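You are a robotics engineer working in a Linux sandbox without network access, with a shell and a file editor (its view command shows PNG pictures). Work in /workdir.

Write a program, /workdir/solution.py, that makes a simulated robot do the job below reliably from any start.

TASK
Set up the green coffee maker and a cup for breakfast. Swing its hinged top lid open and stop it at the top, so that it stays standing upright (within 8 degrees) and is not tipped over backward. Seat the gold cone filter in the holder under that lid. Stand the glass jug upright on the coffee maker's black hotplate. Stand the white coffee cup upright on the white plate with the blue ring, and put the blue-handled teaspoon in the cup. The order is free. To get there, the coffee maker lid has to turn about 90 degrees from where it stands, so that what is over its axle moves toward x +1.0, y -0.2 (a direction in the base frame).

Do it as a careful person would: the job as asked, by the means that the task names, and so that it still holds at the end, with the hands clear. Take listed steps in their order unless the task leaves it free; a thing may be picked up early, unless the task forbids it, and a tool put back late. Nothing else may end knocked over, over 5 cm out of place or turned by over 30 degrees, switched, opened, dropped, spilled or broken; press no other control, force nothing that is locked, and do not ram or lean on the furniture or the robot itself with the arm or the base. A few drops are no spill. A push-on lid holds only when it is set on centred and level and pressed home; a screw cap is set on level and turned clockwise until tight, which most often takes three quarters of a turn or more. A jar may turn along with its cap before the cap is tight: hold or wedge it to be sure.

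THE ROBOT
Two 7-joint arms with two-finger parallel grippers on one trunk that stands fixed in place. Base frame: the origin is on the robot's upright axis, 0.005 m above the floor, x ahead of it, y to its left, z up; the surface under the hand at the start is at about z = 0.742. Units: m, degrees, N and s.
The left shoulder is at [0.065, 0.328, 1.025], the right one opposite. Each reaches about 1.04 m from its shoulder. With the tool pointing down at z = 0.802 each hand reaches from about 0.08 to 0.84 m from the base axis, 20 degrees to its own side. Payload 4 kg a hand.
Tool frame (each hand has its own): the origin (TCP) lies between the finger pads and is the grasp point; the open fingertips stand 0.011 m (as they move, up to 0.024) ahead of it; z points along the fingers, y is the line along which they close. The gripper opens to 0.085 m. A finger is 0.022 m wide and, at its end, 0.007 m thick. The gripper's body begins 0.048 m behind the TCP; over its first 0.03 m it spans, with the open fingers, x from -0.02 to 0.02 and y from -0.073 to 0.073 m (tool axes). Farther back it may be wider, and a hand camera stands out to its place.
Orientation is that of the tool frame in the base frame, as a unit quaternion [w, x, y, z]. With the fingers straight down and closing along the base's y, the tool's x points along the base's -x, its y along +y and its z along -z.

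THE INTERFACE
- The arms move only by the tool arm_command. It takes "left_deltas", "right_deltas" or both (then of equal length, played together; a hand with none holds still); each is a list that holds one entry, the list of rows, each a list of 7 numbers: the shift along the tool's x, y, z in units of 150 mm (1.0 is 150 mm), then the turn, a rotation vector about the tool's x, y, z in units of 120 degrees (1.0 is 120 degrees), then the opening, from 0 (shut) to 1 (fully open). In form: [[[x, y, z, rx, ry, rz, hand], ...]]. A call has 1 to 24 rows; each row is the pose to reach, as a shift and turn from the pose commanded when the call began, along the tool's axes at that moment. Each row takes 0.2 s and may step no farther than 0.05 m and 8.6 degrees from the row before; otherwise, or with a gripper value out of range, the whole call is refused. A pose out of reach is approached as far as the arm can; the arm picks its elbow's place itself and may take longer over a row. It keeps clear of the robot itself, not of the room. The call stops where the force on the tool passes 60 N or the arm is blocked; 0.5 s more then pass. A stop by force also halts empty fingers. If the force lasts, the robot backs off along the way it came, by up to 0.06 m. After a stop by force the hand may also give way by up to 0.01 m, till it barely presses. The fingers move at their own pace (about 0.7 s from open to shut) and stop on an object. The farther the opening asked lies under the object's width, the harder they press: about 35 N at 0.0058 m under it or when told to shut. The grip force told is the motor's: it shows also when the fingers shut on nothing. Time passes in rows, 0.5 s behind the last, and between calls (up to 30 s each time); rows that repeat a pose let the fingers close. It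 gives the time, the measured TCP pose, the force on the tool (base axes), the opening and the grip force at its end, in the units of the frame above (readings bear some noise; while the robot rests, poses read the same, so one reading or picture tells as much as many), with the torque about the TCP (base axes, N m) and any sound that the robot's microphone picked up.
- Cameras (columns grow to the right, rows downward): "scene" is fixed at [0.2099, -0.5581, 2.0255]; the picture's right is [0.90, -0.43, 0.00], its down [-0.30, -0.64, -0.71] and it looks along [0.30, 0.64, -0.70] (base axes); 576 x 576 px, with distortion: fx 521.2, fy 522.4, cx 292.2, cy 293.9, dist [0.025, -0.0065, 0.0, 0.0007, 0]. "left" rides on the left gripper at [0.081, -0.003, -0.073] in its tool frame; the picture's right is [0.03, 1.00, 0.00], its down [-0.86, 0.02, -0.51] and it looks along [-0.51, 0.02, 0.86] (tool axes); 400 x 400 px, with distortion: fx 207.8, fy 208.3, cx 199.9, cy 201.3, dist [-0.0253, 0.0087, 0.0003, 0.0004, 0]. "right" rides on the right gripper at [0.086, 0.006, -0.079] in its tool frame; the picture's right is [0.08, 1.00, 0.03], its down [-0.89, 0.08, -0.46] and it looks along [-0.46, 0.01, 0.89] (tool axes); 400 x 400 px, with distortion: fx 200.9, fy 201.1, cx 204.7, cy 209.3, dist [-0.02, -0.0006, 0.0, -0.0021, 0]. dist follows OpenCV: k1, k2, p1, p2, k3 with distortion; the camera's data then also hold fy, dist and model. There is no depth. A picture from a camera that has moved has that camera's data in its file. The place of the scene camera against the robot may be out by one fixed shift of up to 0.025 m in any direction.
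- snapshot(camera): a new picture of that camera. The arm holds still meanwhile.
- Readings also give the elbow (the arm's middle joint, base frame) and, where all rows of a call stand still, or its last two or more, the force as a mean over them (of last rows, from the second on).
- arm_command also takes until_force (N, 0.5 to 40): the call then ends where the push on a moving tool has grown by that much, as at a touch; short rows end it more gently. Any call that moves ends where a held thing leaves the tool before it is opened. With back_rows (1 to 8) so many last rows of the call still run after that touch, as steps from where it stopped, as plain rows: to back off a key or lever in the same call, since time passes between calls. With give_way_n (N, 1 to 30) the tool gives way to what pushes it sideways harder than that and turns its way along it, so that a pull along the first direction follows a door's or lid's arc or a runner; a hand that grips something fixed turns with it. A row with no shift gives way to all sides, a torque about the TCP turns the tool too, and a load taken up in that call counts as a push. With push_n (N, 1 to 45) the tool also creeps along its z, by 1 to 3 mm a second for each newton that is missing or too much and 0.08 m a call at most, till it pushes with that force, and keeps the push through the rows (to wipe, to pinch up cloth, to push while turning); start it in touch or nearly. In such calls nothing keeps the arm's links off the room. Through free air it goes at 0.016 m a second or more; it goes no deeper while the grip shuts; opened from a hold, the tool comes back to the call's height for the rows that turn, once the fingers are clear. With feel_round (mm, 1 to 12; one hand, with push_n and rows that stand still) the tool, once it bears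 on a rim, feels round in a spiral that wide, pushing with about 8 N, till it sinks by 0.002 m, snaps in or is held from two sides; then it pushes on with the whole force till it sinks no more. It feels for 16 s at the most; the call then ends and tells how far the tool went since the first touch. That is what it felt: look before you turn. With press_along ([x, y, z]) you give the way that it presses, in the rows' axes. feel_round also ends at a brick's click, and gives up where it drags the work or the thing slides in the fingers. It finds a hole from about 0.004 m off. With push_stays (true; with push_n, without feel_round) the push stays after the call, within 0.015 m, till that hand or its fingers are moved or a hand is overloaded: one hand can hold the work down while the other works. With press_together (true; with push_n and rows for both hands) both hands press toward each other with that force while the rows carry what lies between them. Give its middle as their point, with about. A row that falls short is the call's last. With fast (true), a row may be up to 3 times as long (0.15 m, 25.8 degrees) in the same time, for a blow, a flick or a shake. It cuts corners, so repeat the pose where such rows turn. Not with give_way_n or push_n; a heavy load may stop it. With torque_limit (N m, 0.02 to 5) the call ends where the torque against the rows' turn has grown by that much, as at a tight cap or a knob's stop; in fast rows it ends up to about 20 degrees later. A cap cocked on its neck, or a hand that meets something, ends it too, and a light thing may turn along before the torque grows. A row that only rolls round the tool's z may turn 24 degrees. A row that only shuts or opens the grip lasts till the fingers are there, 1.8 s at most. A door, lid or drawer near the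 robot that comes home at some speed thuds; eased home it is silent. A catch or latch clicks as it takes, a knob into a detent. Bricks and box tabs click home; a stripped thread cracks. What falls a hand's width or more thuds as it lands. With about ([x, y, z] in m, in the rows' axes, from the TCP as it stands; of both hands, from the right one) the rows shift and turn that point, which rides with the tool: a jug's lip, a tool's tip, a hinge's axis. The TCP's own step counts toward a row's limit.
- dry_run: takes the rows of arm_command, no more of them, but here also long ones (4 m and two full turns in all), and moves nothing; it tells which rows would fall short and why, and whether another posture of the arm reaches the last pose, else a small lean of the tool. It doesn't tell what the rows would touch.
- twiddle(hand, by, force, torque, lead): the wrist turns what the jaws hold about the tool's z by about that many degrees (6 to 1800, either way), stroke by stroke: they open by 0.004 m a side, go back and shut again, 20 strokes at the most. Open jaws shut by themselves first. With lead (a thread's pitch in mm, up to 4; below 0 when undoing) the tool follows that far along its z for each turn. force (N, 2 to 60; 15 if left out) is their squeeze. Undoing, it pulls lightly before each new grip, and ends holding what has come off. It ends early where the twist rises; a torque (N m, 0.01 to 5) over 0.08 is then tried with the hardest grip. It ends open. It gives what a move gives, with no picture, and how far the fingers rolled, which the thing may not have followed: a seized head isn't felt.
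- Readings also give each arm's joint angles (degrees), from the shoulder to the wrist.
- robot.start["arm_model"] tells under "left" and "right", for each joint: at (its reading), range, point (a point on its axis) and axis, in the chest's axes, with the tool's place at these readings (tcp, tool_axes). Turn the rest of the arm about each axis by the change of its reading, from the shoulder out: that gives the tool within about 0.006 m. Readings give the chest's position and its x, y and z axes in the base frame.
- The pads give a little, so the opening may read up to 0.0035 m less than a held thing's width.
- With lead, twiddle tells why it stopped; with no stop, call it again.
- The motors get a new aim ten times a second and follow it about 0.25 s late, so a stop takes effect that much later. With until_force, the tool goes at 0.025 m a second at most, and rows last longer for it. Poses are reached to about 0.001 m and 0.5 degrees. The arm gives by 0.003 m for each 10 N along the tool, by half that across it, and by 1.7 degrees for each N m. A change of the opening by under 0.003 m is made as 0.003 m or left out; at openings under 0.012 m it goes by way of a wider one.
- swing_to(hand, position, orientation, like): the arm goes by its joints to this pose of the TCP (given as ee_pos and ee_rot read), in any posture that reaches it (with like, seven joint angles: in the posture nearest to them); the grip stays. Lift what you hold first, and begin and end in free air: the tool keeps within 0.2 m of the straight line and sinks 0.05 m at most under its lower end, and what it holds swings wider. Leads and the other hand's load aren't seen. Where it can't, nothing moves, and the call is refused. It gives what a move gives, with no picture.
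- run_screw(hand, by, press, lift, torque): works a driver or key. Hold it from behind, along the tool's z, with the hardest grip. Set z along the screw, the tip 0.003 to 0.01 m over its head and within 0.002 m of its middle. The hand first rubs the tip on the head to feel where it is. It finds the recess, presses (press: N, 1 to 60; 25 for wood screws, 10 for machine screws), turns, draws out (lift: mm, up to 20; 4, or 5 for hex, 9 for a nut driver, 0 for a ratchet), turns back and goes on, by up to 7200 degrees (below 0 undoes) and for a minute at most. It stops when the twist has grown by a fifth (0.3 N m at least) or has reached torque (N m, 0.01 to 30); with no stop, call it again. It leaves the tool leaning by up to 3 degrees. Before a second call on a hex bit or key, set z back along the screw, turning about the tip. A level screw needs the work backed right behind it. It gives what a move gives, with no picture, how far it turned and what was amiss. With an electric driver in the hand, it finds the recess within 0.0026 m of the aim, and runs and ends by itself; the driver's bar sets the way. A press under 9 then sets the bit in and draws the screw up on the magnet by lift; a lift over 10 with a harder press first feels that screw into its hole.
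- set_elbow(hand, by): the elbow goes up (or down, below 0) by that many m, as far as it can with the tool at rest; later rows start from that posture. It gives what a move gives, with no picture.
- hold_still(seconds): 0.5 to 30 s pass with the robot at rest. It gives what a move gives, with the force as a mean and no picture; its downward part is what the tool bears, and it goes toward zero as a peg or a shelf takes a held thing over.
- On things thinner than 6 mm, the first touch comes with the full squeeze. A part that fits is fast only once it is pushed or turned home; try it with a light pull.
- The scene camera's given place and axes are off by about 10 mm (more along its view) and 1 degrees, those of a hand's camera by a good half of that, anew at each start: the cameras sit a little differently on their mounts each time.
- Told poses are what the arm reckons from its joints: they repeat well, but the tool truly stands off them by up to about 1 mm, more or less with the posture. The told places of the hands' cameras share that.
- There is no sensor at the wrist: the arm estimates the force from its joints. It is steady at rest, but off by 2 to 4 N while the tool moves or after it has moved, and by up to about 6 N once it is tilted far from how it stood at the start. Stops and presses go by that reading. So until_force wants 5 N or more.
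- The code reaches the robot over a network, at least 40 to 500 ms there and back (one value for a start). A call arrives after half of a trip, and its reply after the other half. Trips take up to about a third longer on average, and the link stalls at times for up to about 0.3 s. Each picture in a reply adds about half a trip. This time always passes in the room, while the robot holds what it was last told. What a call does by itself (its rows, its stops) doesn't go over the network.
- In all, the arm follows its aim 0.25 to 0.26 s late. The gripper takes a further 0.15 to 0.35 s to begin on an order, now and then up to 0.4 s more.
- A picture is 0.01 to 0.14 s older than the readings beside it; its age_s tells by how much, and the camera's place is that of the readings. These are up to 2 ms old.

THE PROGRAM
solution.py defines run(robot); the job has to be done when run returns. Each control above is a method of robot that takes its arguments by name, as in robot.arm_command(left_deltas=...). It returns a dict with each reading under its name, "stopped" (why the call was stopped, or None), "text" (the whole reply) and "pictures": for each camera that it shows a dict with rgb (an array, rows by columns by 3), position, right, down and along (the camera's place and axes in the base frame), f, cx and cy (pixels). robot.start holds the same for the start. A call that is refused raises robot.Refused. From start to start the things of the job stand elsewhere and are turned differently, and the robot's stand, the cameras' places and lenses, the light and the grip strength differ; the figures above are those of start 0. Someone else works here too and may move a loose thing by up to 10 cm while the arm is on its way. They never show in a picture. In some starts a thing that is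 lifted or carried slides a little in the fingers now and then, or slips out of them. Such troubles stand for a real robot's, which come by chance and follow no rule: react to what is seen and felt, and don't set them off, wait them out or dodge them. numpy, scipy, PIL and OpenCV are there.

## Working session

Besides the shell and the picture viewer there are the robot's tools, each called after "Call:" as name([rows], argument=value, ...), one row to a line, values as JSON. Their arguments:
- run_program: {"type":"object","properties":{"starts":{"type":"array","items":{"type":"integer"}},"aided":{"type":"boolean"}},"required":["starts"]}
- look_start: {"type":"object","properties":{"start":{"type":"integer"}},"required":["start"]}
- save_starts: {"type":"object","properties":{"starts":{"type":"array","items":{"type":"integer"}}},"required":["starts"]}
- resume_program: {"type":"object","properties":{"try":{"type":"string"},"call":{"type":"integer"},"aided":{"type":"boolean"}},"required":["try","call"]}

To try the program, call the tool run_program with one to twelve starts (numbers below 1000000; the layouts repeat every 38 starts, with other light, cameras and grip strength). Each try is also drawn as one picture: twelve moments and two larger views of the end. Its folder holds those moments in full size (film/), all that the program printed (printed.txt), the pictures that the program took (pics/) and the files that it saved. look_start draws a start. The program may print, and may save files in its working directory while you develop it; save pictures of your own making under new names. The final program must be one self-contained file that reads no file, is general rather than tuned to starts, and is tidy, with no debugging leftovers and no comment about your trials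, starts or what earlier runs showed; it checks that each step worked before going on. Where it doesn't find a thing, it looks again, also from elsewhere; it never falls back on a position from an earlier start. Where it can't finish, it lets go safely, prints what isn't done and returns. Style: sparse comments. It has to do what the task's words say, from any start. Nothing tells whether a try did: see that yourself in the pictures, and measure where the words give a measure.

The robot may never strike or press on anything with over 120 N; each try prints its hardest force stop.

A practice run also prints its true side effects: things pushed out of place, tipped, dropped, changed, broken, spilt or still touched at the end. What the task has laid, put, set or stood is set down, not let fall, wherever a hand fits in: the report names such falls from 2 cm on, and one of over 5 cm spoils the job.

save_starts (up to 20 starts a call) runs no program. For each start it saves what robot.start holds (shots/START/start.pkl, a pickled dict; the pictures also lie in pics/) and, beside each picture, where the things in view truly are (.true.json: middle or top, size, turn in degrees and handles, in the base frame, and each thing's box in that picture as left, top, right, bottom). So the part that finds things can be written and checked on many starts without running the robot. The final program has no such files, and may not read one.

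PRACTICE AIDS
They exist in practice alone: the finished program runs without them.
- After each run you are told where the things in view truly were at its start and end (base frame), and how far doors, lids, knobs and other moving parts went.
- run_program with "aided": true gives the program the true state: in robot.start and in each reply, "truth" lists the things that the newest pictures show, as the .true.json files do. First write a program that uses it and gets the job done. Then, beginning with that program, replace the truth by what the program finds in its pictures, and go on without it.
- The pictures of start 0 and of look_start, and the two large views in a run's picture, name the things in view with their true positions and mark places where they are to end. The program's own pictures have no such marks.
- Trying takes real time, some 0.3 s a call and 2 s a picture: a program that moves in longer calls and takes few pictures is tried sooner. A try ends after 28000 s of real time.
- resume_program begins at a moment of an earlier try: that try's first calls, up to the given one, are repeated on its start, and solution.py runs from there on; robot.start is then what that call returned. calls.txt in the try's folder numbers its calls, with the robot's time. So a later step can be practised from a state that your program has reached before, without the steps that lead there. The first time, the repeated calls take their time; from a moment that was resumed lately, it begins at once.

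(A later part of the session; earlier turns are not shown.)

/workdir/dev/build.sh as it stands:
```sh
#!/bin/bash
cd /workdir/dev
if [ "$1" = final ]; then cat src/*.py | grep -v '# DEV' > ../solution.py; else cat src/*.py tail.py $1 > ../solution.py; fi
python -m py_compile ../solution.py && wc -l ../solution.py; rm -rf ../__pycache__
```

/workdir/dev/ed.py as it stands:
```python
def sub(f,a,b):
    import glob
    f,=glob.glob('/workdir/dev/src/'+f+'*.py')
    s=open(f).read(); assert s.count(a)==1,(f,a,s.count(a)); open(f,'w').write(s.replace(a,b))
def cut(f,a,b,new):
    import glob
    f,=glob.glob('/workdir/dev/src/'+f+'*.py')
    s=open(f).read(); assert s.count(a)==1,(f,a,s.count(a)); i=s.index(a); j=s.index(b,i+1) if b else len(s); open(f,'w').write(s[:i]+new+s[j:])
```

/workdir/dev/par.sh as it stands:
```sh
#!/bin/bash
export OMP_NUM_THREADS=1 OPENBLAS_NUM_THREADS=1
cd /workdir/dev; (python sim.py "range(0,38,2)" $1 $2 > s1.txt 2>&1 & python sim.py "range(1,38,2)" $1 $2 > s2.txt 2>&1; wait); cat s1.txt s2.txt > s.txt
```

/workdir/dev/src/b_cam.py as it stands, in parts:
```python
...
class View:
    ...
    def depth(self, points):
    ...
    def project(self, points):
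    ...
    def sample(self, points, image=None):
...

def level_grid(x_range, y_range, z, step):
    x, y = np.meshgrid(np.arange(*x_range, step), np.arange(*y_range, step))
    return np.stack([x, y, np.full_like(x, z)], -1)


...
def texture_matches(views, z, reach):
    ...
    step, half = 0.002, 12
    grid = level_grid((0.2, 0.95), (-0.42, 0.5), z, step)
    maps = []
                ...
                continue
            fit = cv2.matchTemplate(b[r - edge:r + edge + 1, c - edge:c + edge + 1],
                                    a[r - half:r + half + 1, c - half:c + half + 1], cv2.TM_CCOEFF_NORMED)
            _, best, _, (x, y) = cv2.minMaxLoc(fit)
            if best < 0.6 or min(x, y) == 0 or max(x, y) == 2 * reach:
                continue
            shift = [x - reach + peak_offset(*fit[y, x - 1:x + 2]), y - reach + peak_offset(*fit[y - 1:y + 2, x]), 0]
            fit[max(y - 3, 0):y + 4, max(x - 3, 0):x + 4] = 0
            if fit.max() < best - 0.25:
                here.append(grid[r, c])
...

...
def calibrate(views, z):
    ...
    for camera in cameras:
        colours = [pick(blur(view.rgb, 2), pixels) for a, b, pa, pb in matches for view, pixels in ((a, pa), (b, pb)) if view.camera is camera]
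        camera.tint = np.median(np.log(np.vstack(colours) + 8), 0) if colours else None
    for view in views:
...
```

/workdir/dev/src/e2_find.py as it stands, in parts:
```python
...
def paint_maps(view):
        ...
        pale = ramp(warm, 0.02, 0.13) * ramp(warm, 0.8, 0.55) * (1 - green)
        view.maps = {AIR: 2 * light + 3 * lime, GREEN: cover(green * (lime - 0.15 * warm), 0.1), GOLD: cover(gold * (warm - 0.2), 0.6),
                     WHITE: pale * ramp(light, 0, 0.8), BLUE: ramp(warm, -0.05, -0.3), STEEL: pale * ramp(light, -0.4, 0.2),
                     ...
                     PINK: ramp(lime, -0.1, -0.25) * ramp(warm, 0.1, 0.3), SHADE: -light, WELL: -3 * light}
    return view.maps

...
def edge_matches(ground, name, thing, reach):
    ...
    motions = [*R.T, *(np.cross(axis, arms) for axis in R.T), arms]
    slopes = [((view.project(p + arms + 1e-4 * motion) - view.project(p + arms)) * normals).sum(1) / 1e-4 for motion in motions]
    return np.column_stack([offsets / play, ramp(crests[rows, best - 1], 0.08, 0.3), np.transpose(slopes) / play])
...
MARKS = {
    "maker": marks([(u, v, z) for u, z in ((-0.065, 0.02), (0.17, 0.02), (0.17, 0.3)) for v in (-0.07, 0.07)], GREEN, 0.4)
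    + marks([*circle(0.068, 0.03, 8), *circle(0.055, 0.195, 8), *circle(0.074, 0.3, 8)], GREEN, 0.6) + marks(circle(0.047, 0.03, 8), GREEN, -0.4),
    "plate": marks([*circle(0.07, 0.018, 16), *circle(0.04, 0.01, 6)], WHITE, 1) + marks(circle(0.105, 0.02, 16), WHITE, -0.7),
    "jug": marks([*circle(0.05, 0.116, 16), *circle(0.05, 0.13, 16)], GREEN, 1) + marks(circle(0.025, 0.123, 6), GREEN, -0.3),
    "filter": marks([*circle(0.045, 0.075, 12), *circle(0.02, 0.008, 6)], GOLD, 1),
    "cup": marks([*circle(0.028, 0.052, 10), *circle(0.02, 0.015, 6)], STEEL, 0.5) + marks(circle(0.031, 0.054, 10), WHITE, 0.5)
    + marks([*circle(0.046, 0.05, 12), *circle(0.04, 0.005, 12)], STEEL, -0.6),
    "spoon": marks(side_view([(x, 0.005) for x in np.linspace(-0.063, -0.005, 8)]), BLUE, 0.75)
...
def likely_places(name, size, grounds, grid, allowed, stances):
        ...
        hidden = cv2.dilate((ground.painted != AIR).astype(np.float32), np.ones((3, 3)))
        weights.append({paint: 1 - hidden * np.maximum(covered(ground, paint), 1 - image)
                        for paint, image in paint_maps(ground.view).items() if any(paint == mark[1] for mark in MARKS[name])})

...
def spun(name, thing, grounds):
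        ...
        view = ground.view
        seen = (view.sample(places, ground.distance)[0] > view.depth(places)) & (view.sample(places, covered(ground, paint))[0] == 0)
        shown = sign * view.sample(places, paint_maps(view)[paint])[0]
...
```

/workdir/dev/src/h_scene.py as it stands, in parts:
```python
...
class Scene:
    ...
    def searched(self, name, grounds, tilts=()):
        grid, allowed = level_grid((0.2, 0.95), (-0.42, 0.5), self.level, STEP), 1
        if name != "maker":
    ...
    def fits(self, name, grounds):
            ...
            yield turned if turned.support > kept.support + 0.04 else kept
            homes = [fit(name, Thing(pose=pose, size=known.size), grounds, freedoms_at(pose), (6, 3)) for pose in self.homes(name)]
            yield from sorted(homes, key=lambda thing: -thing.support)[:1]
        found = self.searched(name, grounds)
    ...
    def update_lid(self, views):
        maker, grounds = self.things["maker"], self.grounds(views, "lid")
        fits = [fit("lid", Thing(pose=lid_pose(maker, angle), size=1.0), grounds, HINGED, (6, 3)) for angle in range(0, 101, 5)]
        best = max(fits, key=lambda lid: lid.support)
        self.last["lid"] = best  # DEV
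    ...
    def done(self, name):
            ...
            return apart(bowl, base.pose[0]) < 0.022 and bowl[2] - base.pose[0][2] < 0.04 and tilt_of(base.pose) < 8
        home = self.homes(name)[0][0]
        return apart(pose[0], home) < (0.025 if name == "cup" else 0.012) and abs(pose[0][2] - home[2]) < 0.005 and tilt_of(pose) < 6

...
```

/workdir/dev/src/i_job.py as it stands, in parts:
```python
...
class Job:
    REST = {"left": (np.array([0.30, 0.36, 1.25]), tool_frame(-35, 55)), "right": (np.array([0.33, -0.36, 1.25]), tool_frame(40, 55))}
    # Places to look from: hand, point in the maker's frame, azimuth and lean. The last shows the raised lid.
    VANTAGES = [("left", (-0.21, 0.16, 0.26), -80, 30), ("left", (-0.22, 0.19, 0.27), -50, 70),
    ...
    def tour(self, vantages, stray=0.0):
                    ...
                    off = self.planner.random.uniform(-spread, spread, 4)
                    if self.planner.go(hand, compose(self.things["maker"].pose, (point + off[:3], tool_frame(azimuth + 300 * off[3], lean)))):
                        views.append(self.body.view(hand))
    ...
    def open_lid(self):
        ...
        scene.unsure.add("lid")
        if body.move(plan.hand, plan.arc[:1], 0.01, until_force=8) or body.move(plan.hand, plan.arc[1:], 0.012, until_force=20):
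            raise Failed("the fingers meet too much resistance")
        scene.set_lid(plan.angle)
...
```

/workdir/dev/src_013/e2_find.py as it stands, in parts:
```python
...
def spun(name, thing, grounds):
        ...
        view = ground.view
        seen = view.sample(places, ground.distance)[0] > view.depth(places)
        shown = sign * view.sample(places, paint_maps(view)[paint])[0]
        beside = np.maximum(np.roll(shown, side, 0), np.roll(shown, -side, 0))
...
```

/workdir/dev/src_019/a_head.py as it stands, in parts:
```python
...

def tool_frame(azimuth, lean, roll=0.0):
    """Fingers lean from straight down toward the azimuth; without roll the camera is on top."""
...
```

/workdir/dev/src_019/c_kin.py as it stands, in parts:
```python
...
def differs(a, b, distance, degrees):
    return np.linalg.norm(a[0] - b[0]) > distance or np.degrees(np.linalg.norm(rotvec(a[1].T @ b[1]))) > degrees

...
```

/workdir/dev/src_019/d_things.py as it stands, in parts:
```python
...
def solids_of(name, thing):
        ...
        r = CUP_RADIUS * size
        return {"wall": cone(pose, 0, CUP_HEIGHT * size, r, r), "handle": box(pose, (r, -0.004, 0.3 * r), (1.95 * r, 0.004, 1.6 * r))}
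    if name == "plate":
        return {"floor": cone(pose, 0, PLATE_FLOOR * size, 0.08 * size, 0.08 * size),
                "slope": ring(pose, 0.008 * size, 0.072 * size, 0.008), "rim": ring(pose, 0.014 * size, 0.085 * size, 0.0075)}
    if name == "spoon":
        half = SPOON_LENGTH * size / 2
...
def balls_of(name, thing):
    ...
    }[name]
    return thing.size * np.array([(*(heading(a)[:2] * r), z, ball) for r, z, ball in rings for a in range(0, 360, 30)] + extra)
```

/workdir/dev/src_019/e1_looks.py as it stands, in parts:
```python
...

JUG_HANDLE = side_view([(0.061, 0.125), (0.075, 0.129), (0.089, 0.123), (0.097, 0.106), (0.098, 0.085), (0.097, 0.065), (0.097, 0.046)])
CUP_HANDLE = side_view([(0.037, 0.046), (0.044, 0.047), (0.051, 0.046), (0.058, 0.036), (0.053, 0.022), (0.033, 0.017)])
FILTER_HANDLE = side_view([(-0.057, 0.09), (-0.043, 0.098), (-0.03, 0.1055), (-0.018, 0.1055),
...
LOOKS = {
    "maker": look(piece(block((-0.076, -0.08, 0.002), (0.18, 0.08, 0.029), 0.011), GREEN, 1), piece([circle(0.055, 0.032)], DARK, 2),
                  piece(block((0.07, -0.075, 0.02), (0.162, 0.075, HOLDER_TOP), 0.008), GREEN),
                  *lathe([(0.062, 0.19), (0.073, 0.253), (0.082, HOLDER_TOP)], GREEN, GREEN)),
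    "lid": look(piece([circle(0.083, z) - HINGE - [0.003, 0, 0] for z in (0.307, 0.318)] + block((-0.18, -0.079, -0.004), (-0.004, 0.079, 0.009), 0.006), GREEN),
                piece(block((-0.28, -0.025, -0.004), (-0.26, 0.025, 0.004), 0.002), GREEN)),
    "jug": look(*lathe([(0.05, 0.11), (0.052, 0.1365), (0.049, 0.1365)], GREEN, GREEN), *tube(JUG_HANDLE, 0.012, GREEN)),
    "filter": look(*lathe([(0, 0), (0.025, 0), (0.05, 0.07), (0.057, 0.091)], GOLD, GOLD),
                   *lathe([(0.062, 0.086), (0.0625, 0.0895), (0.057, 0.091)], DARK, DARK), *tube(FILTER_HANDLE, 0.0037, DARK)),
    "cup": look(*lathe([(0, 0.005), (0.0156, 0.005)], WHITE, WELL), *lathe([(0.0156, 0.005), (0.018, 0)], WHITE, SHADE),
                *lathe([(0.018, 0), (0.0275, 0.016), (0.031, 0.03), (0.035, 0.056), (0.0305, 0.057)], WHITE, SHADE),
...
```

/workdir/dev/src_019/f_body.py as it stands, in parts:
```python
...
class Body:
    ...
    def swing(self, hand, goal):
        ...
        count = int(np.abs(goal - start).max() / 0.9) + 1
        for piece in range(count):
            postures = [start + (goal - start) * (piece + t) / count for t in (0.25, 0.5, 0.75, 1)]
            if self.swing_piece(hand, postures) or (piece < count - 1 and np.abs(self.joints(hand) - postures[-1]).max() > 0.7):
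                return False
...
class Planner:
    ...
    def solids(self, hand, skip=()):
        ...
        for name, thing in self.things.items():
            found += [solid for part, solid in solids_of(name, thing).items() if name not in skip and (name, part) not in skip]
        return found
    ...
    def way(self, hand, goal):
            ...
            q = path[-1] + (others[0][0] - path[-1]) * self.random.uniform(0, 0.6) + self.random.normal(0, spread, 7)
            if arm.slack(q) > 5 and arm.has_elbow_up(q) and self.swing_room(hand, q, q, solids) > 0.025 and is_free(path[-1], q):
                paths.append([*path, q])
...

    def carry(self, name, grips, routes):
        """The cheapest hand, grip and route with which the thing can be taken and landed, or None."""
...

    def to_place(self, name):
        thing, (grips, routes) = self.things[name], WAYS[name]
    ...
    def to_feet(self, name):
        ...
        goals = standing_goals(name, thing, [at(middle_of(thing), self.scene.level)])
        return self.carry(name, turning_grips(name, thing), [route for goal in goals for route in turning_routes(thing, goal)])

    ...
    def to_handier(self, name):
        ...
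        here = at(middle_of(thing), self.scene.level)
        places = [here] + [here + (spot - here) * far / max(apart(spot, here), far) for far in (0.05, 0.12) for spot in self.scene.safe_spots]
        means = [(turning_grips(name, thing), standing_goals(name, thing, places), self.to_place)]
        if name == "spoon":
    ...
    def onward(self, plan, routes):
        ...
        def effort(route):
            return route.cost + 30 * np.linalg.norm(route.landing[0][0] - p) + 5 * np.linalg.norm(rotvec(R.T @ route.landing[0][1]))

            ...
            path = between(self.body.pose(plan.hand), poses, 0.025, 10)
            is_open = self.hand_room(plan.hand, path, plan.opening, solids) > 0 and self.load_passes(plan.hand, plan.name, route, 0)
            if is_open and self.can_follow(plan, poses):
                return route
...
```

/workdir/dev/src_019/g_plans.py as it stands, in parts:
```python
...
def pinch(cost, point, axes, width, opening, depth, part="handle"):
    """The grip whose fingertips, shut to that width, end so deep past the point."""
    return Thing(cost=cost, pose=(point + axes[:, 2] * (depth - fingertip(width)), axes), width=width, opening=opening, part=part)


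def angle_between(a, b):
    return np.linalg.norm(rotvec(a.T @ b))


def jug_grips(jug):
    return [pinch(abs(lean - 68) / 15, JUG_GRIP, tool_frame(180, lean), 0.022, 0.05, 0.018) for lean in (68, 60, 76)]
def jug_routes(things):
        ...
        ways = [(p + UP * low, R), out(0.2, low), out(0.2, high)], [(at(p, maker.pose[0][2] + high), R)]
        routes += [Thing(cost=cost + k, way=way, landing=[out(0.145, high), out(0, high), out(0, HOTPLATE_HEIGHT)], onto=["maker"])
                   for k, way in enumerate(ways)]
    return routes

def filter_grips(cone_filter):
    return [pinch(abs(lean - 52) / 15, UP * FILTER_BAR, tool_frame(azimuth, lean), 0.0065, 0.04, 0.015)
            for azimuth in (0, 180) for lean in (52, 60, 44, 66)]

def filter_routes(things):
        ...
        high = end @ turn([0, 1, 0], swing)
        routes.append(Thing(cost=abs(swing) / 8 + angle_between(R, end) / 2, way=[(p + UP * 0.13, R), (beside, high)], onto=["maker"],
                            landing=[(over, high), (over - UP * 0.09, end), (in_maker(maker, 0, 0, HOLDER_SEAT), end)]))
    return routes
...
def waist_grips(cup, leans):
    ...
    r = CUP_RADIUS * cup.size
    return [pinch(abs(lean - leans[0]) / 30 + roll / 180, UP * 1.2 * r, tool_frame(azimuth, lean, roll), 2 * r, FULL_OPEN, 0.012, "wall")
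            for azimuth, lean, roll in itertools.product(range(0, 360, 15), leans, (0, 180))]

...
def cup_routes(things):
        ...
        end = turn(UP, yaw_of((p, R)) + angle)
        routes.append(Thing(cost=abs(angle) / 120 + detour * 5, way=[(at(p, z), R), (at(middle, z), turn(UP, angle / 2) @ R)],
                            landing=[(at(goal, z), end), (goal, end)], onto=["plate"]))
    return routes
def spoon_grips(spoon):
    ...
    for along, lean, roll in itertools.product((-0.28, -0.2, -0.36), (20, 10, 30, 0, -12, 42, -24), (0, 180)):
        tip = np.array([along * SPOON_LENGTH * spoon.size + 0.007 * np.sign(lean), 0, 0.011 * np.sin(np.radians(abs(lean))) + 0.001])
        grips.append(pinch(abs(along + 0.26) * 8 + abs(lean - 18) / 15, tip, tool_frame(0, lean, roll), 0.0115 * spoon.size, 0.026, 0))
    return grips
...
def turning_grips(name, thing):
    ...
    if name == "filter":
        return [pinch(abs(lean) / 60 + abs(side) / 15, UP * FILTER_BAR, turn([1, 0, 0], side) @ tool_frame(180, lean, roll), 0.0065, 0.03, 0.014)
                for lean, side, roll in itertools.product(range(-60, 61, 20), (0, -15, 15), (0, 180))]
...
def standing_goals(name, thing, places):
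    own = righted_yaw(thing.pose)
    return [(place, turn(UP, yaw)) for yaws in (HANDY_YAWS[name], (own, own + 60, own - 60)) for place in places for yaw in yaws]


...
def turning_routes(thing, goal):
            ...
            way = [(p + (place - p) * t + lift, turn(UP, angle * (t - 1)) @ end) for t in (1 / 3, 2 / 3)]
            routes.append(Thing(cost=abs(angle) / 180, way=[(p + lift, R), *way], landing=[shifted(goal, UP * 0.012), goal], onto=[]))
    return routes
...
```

```bash
cd /workdir/dev && python - <<'E'
from ed import *
sub('b_','''pixels) for a, b, pa, pb in matches for view, pixels in ((a, pa), (b, pb)) if''','''pixels)
                   for a, b, pa, pb in matches for view, pixels in ((a, pa), (b, pb)) if''')
sub('b_','''def level_grid(x_range, y_range, z, step):
    x, y = np.meshgrid(np.arange(*x_range, step), np.arange(*y_range, step))''','''def level_grid(z, step):
    """Points at one height over the area that the hands can work in."""
    x, y = np.meshgrid(np.arange(0.2, 0.95, step), np.arange(-0.42, 0.5, step))''')
sub('b_','level_grid((0.2, 0.95), (-0.42, 0.5), z, step)','level_grid(z, step)')
sub('h_','level_grid((0.2, 0.95), (-0.42, 0.5), self.level, STEP)','level_grid(self.level, STEP)')
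sub('b_','''            fit = cv2.matchTemplate(b[r - edge:r + edge + 1, c - edge:c + edge + 1],
                                    a[r - half:r + half + 1, c - half:c + half + 1], cv2.TM_CCOEFF_NORMED)
            _, best, _, (x, y) = cv2.minMaxLoc(fit)''','''            alike = cv2.matchTemplate(b[r - edge:r + edge + 1, c - edge:c + edge + 1],
                                      a[r - half:r + half + 1, c - half:c + half + 1], cv2.TM_CCOEFF_NORMED)
            _, best, _, (x, y) = cv2.minMaxLoc(alike)''')
sub('b_','''peak_offset(*fit[y, x - 1:x + 2]), y - reach + peak_offset(*fit[y - 1:y + 2, x]), 0]
            fit[max(y - 3, 0):y + 4, max(x - 3, 0):x + 4] = 0
            if fit.max()''','''peak_offset(*alike[y, x - 1:x + 2]), y - reach + peak_offset(*alike[y - 1:y + 2, x]), 0]
            alike[max(y - 3, 0):y + 4, max(x - 3, 0):x + 4] = 0
            if alike.max()''')
sub('d_','''r, r), "handle": box(pose, (r,''','''r, r),
                "handle": box(pose, (r,''')
sub('d_','''0.072 * size, 0.008), "rim"''','''0.072 * size, 0.008),
                "rim"''')
sub('d_','''    return thing.size * np.array([(*(heading(a)[:2] * r), z, ball) for r, z, ball in rings for a in range(0, 360, 30)] + extra)''',
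'''    around = [(*(heading(a)[:2] * r), z, ball) for r, z, ball in rings for a in range(0, 360, 30)]
    return thing.size * np.array(around + extra)''')
sub('e1','''(0.097, 0.106), (0.098, 0.085)''','''(0.097, 0.106),
                        (0.098, 0.085)''')
sub('e1','''GREEN, 1), piece([circle(0.055''','''GREEN, 1),
                  piece([circle(0.055''')
sub('e1',''' for z in (0.307, 0.318)] + block(''',''' for z in (0.307, 0.318)]
                      + block(''')
sub('e1','''DARK, DARK), *tube(FILTER''','''DARK, DARK),
                   *tube(FILTER''')
cut('e2','        view.maps = {AIR:','    return view.maps','''        view.maps = {AIR: 2 * light + 3 * lime, SHADE: -light, WELL: -3 * light,
                     GREEN: cover(green * (lime - 0.15 * warm), 0.1), GOLD: cover(gold * (warm - 0.2), 0.6),
                     WHITE: pale * ramp(light, 0, 0.8), STEEL: pale * ramp(light, -0.4, 0.2),
                     DARK: pale * ramp(light, 0.3, -0.2), HOLE: ramp(warm, 0.1, 0.3) * ramp(light, 0.4, -0.1) * (1 - green),
                     BLUE: ramp(warm, -0.05, -0.3), PINK: ramp(lime, -0.1, -0.25) * ramp(warm, 0.1, 0.3)}
''')
sub('e2','''    slopes = [((view.project(p + arms + 1e-4 * motion) - view.project(p + arms)) * normals).sum(1) / 1e-4 for motion in motions]''',
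'''    unmoved = view.project(p + arms)
    slopes = [((view.project(p + arms + 1e-4 * motion) - unmoved) * normals).sum(1) / 1e-4 for motion in motions]''')
sub('e2','''GREEN, 0.6) + marks(circle(0.047''','''GREEN, 0.6)
    + marks(circle(0.047''')
sub('e2','''WHITE, 1) + marks(circle(0.105''','''WHITE, 1)
    + marks(circle(0.105''')
sub('e2','''GREEN, 1) + marks(circle(0.025''','''GREEN, 1)
    + marks(circle(0.025''')
sub('e2','''STEEL, 0.5) + marks(circle(0.031''','''STEEL, 0.5)
    + marks(circle(0.031''')
sub('e2','''np.maximum(covered(ground, paint), 1 - image)
                        for paint, image in paint_maps(ground.view).items() if any(paint == mark[1] for mark in MARKS[name])})''',
'''np.maximum(covered(ground, paint), 1 - paint_maps(ground.view)[paint])
                        for paint in {mark[1] for mark in MARKS[name]}})''')
sub('e2','''        seen = (view.sample(places, ground.distance)[0] > view.depth(places)) & (view.sample(places, covered(ground, paint))[0] == 0)''',
'''        seen = view.sample(places, ground.distance)[0] > view.depth(places)
        seen &= view.sample(places, covered(ground, paint))[0] == 0''')
sub('f_','''            if self.swing_piece(hand, postures) or (piece < count - 1 and np.abs(self.joints(hand) - postures[-1]).max() > 0.7):''',
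'''            stopped = self.swing_piece(hand, postures)
            if stopped or (k < count - 1 and np.abs(self.joints(hand) - postures[-1]).max() > 0.7):''')
sub('f_','''        for piece in range(count):
            postures = [start + (goal - start) * (piece + t) / count''','''        for k in range(count):
            postures = [start + (goal - start) * (k + t) / count''')
sub('f_','''            found += [solid for part, solid in solids_of(name, thing).items() if name not in skip and (name, part) not in skip]''',
'''            if name not in skip:
                found += [solid for part, solid in solids_of(name, thing).items() if (name, part) not in skip]''')
sub('f_','''            if arm.slack(q) > 5 and arm.has_elbow_up(q) and self.swing_room(hand, q, q, solids) > 0.025 and is_free(path[-1], q):''',
'''            is_good = arm.slack(q) > 5 and arm.has_elbow_up(q) and self.swing_room(hand, q, q, solids) > 0.025
            if is_good and is_free(path[-1], q):''')
cut('f_','    def carry(self, name, grips, routes):','    def to_place(','''    def takes(self, name, grips):
        """The grips that each hand has room for: cost, hand, grip, tool pose and room."""
        for hand in HANDS:
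            beside = {part: self.solids(hand, [(name, part)]) for part in ("handle", "wall")}
            for grip in grips:
                take = compose(self.things[name].pose, grip.pose)
                reach = [backed(take, gap) for gap in (HOVER, HOVER / 2, 0)]
                if all(map(self.body.arms[hand].may_reach, reach)):
                    room = self.hand_room(hand, reach, grip.opening, beside[grip.part])
                    if room > 0.002:
                        yield grip.cost + 300 * max(0.0, 0.014 - room) + self.whim(name), hand, grip, take, room

    def carry(self, name, grips, routes):
        """The cheapest hand, grip and route with which the thing can be taken and landed, or None."""
        options = [(cost + route.cost, k, *rest) for cost, *rest in self.takes(name, grips) for k, route in enumerate(routes)]
        is_open = functools.cache(lambda hand, k: self.load_passes(hand, name, routes[k], 1))
        solids, tried = {hand: self.solids(hand, [name]) for hand in HANDS}, collections.Counter()
        for _, k, hand, grip, take, room in sorted(options, key=lambda option: option[0]):
            poses = [backed(take, HOVER), take, *tool_poses(routes[k], grip.pose)]
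            if tried[hand, id(grip)] > 12 or not all(map(self.body.arms[hand].may_reach, poses)) or not is_open(hand, k):
                continue
            path = between(poses[2], poses[3:], 0.025, 10)
            if self.hand_room(hand, path, grip.opening, solids[hand]) > min(0.008, room - 0.001):
                posture = self.entry(hand, poses, solids[hand])
                if posture is not None:
                    return Thing(name=name, hand=hand, posture=posture, route=routes[k],
                                 grip=grip.pose, part=grip.part, opening=grip.opening, width=grip.width)
                tried[hand, id(grip)] += 1
        return None

''')
sub('f_','''        return self.carry(name, turning_grips(name, thing), [route for goal in goals for route in turning_routes(thing, goal)])''',
'''        routes = [route for goal in goals for route in turning_routes(thing, goal)]
        return self.carry(name, turning_grips(name, thing), routes)''')
sub('f_','''far) for far in (0.05, 0.12) for spot''','''far)
                           for far in (0.05, 0.12) for spot''')
sub('f_','''            return route.cost + 30 * np.linalg.norm(route.landing[0][0] - p) + 5 * np.linalg.norm(rotvec(R.T @ route.landing[0][1]))''',
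'''            return route.cost + 30 * np.linalg.norm(route.landing[0][0] - p) + 5 * angle_between(R, route.landing[0][1])''')
sub('f_','''            is_open = self.hand_room(plan.hand, path, plan.opening, solids) > 0 and self.load_passes(plan.hand, plan.name, route, 0)
            if is_open and self.can_follow(plan, poses):''','''            has_room = self.hand_room(plan.hand, path, plan.opening, solids) > 0
            if has_room and self.load_passes(plan.hand, plan.name, route, 0) and self.can_follow(plan, poses):''')
sub('g_','''def angle_between(a, b):
    return np.linalg.norm(rotvec(a.T @ b))


''','')
sub('a_','''def tool_frame(''','''def angle_between(a, b):
    return np.linalg.norm(rotvec(a.T @ b))


def tool_frame(''')
sub('c_','np.degrees(np.linalg.norm(rotvec(a[1].T @ b[1])))','np.degrees(angle_between(a[1], b[1]))')
sub('g_','''    return Thing(cost=cost, pose=(point + axes[:, 2] * (depth - fingertip(width)), axes), width=width, opening=opening, part=part)''',
'''    return Thing(cost=cost, pose=backed((point, axes), fingertip(width) - depth), width=width, opening=opening, part=part)''')
sub('g_','''        routes += [Thing(cost=cost + k, way=way, landing=[out(0.145, high), out(0, high), out(0, HOTPLATE_HEIGHT)], onto=["maker"])
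                   for k, way in enumerate(ways)]''','''        landing = [out(0.145, high), out(0, high), out(0, HOTPLATE_HEIGHT)]
        routes += [Thing(cost=cost + k, way=way, landing=landing, onto=["maker"]) for k, way in enumerate(ways)]''')
sub('g_','''        routes.append(Thing(cost=abs(swing) / 8 + angle_between(R, end) / 2, way=[(p + UP * 0.13, R), (beside, high)], onto=["maker"],
''','''        routes.append(Thing(cost=abs(swing) / 8 + angle_between(R, end) / 2, onto=["maker"],
                            way=[(p + UP * 0.13, R), (beside, high)],
''')
sub('g_','''UP * 1.2 * r, tool_frame(azimuth, lean, roll), 2 * r, FULL_OPEN, 0.012, "wall")''','''UP * 1.2 * r, tool_frame(azimuth, lean, roll),
                  2 * r, FULL_OPEN, 0.012, "wall")''')
sub('g_','''        routes.append(Thing(cost=abs(angle) / 120 + detour * 5, way=[(at(p, z), R), (at(middle, z), turn(UP, angle / 2) @ R)],
                            landing=[(at(goal, z), end), (goal, end)], onto=["plate"]))''','''        routes.append(Thing(cost=abs(angle) / 120 + detour * 5, onto=["plate"],
                            way=[(at(p, z), R), (at(middle, z), turn(UP, angle / 2) @ R)],
                            landing=[(at(goal, z), end), (goal, end)]))''')
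sub('g_','''        tip = np.array([along * SPOON_LENGTH * spoon.size + 0.007 * np.sign(lean), 0, 0.011 * np.sin(np.radians(abs(lean))) + 0.001])
        grips.append(pinch(abs(along + 0.26) * 8 + abs(lean - 18) / 15, tip, tool_frame(0, lean, roll), 0.0115 * spoon.size, 0.026, 0))''',
'''        cost, height = abs(along + 0.26) * 8 + abs(lean - 18) / 15, 0.011 * np.sin(np.radians(abs(lean))) + 0.001
        tip = np.array([along * SPOON_LENGTH * spoon.size + 0.007 * np.sign(lean), 0, height])
        grips.append(pinch(cost, tip, tool_frame(0, lean, roll), 0.0115 * spoon.size, 0.026, 0))''')
sub('g_','''UP * FILTER_BAR, turn([1, 0, 0], side) @''','''UP * FILTER_BAR,
                      turn([1, 0, 0], side) @''')
sub('g_','''    return [(place, turn(UP, yaw)) for yaws in''','''    return [(place, turn(UP, yaw))
            for yaws in''')
sub('g_','''            routes.append(Thing(cost=abs(angle) / 180, way=[(p + lift, R), *way], landing=[shifted(goal, UP * 0.012), goal], onto=[]))''',
'''            routes.append(Thing(cost=abs(angle) / 180, onto=[], way=[(p + lift, R), *way],
                                landing=[shifted(goal, UP * 0.012), goal]))''')
sub('g_','def jug_grips(jug):','def jug_grips(_jug):')
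sub('g_','def filter_grips(cone_filter):','def filter_grips(_filter):')
sub('h_','''freedoms_at(pose), (6, 3)) for pose in self.homes(name)]''','''freedoms_at(pose), (6, 3))
                     for pose in self.homes(name)]''')
sub('h_','''        fits = [fit("lid", Thing(pose=lid_pose(maker, angle), size=1.0), grounds, HINGED, (6, 3)) for angle in range(0, 101, 5)]
        best = max(fits, key=lambda lid: lid.support)''','''        lids = [Thing(pose=lid_pose(maker, angle), size=1.0) for angle in range(0, 101, 5)]
        best = max((fit("lid", lid, grounds, HINGED, (6, 3)) for lid in lids), key=lambda lid: lid.support)''')
sub('h_','''        home = self.homes(name)[0][0]
        return apart(pose[0], home) < (0.025 if name == "cup" else 0.012) and''','''        home, leeway = self.homes(name)[0][0], 0.025 if name == "cup" else 0.012
        return apart(pose[0], home) < leeway and''')
sub('i_','''tool_frame(-35, 55)), "right"''','''tool_frame(-35, 55)),
            "right"''')
sub('i_','''                    if self.planner.go(hand, compose(self.things["maker"].pose, (point + off[:3], tool_frame(azimuth + 300 * off[3], lean)))):''',
'''                    pose = point + off[:3], tool_frame(azimuth + 300 * off[3], lean)
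                    if self.planner.go(hand, compose(self.things["maker"].pose, pose)):''')
sub('i_','''        if body.move(plan.hand, plan.arc[:1], 0.01, until_force=8) or body.move(plan.hand, plan.arc[1:], 0.012, until_force=20):
            raise Failed("the fingers meet too much resistance")''','''        if body.move(plan.hand, plan.arc[:1], 0.01, until_force=8):
            raise Failed("the fingers meet something on the way")
        if body.move(plan.hand, plan.arc[1:], 0.012, until_force=20):
            raise Failed("the fingers meet too much resistance")''')
E
for f in src/*.py; do awk -v f=$f 'length>125 && !/# DEV/ {print f": "$0}' $f; done; ./build.sh; grep -h -A2 'grip [lr] 0 0.0 *$' ../runs/019*/log.txt | grep ' move' | cut -c1-120 | head -30
```

```text
src/f_body.py:         options = [(cost + route.cost, k, *rest) for cost, *rest in self.takes(name, grips) for k, route in enumerate(routes)]
1746 ../solution.py
 157.8  move r [0.5074, 0.1107, 1.1919] off 0.8 F [-3.8, -2.5, -4.0] w 0.0 8  
 176.1  move r [0.7687, 0.1016, 1.4707] off 0.8 F [-4.4, -2.4, -2.2] w 0.0 20  
 118.7  move r [0.4963, 0.1188, 1.1953] off 0.6 F [-3.0, -3.5, 0.8] w 0.0 8  
 137.0  move r [0.7573, 0.0994, 1.4711] off 1.1 F [-4.3, -3.6, 0.4] w 0.0 20  
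 161.5  move r [0.5024, 0.0834, 1.1921] off 1.1 F [1.0, 2.0, 3.0] w 0.0 8  
 180.0  move r [0.7611, 0.0417, 1.4705] off 1.0 F [0.8, -0.3, 0.5] w 0.0 20  
 154.5  move r [0.5477, 0.0971, 1.1826] off 0.9 F [-1.3, -2.3, 1.1] w 0.0 8  
 173.0  move r [0.8089, 0.0918, 1.4641] off 1.2 F [-0.5, -2.6, 2.1] w 0.0 20  
 181.3  move r [0.5148, 0.0461, 1.1865] off 0.5 F [0.3, 0.5, -1.9] w 0.0 8  
 200.4  move r [0.7741, 0.0041, 1.4661] off 1.1 F [0.1, -0.5, -0.8] w 0.0 20  
 183.7  move r [0.5114, 0.0345, 1.1881] off 0.5 F [-2.6, -1.8, 1.4] w 0.0 8  
 202.6  move r [0.7736, 0.028, 1.468] off 1.2 F [-3.6, 0.5, 0.4] w 0.0 20  
 162.9  move r [0.5271, 0.1028, 1.1857] off 0.8 F [-3.2, 1.9, -0.6] w 0.0 8  
 181.4  move r [0.7887, 0.0875, 1.4631] off 1.2 F [-3.6, 1.9, 1.6] w 0.0 20  
 140.4  move r [0.4939, 0.0262, 1.4006] off 1.3 F [-0.3, 0.9, -1.6] w 0.0   
 185.4  move r [0.5122, 0.033, 1.1771] off 0.8 F [-4.8, -2.1, -4.1] w 0.0 8  
 203.9  move r [0.7719, -0.0011, 1.4575] off 0.8 F [-7.5, -3.6, -0.8] w 0.0 20  
 216.8  move r [0.4739, 0.1474, 1.3668] off 3.0 F [0.2, -0.9, -3.9] w 0.0   
 141.8  move r [0.5477, 0.0865, 1.1788] off 0.5 F [1.7, 1.4, 1.0] w 0.0 8  
 160.3  move r [0.8049, 0.0393, 1.4571] off 0.5 F [3.2, 0.6, 1.3] w 0.0 20  
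 141.0  move r [0.4769, 0.1363, 1.1944] off 0.6 F [-1.8, 2.4, 0.7] w 0.0 8  
 159.2  move r [0.7382, 0.1458, 1.4729] off 0.6 F [-2.0, 3.2, 0.0] w 0.0 20  
```

```bash
cd /workdir/dev && python - <<'E'
from ed import *
sub('f_','''k, *rest) for cost, *rest in self.takes(name, grips) for k''','''k, *how)
                   for cost, *how in self.takes(name, grips) for k''')
E
./par.sh none 0; grep -c ' ok ' s.txt; grep -v ' ok ' s.txt | head; ./build.sh
```

```text
38
1747 ../solution.py
```

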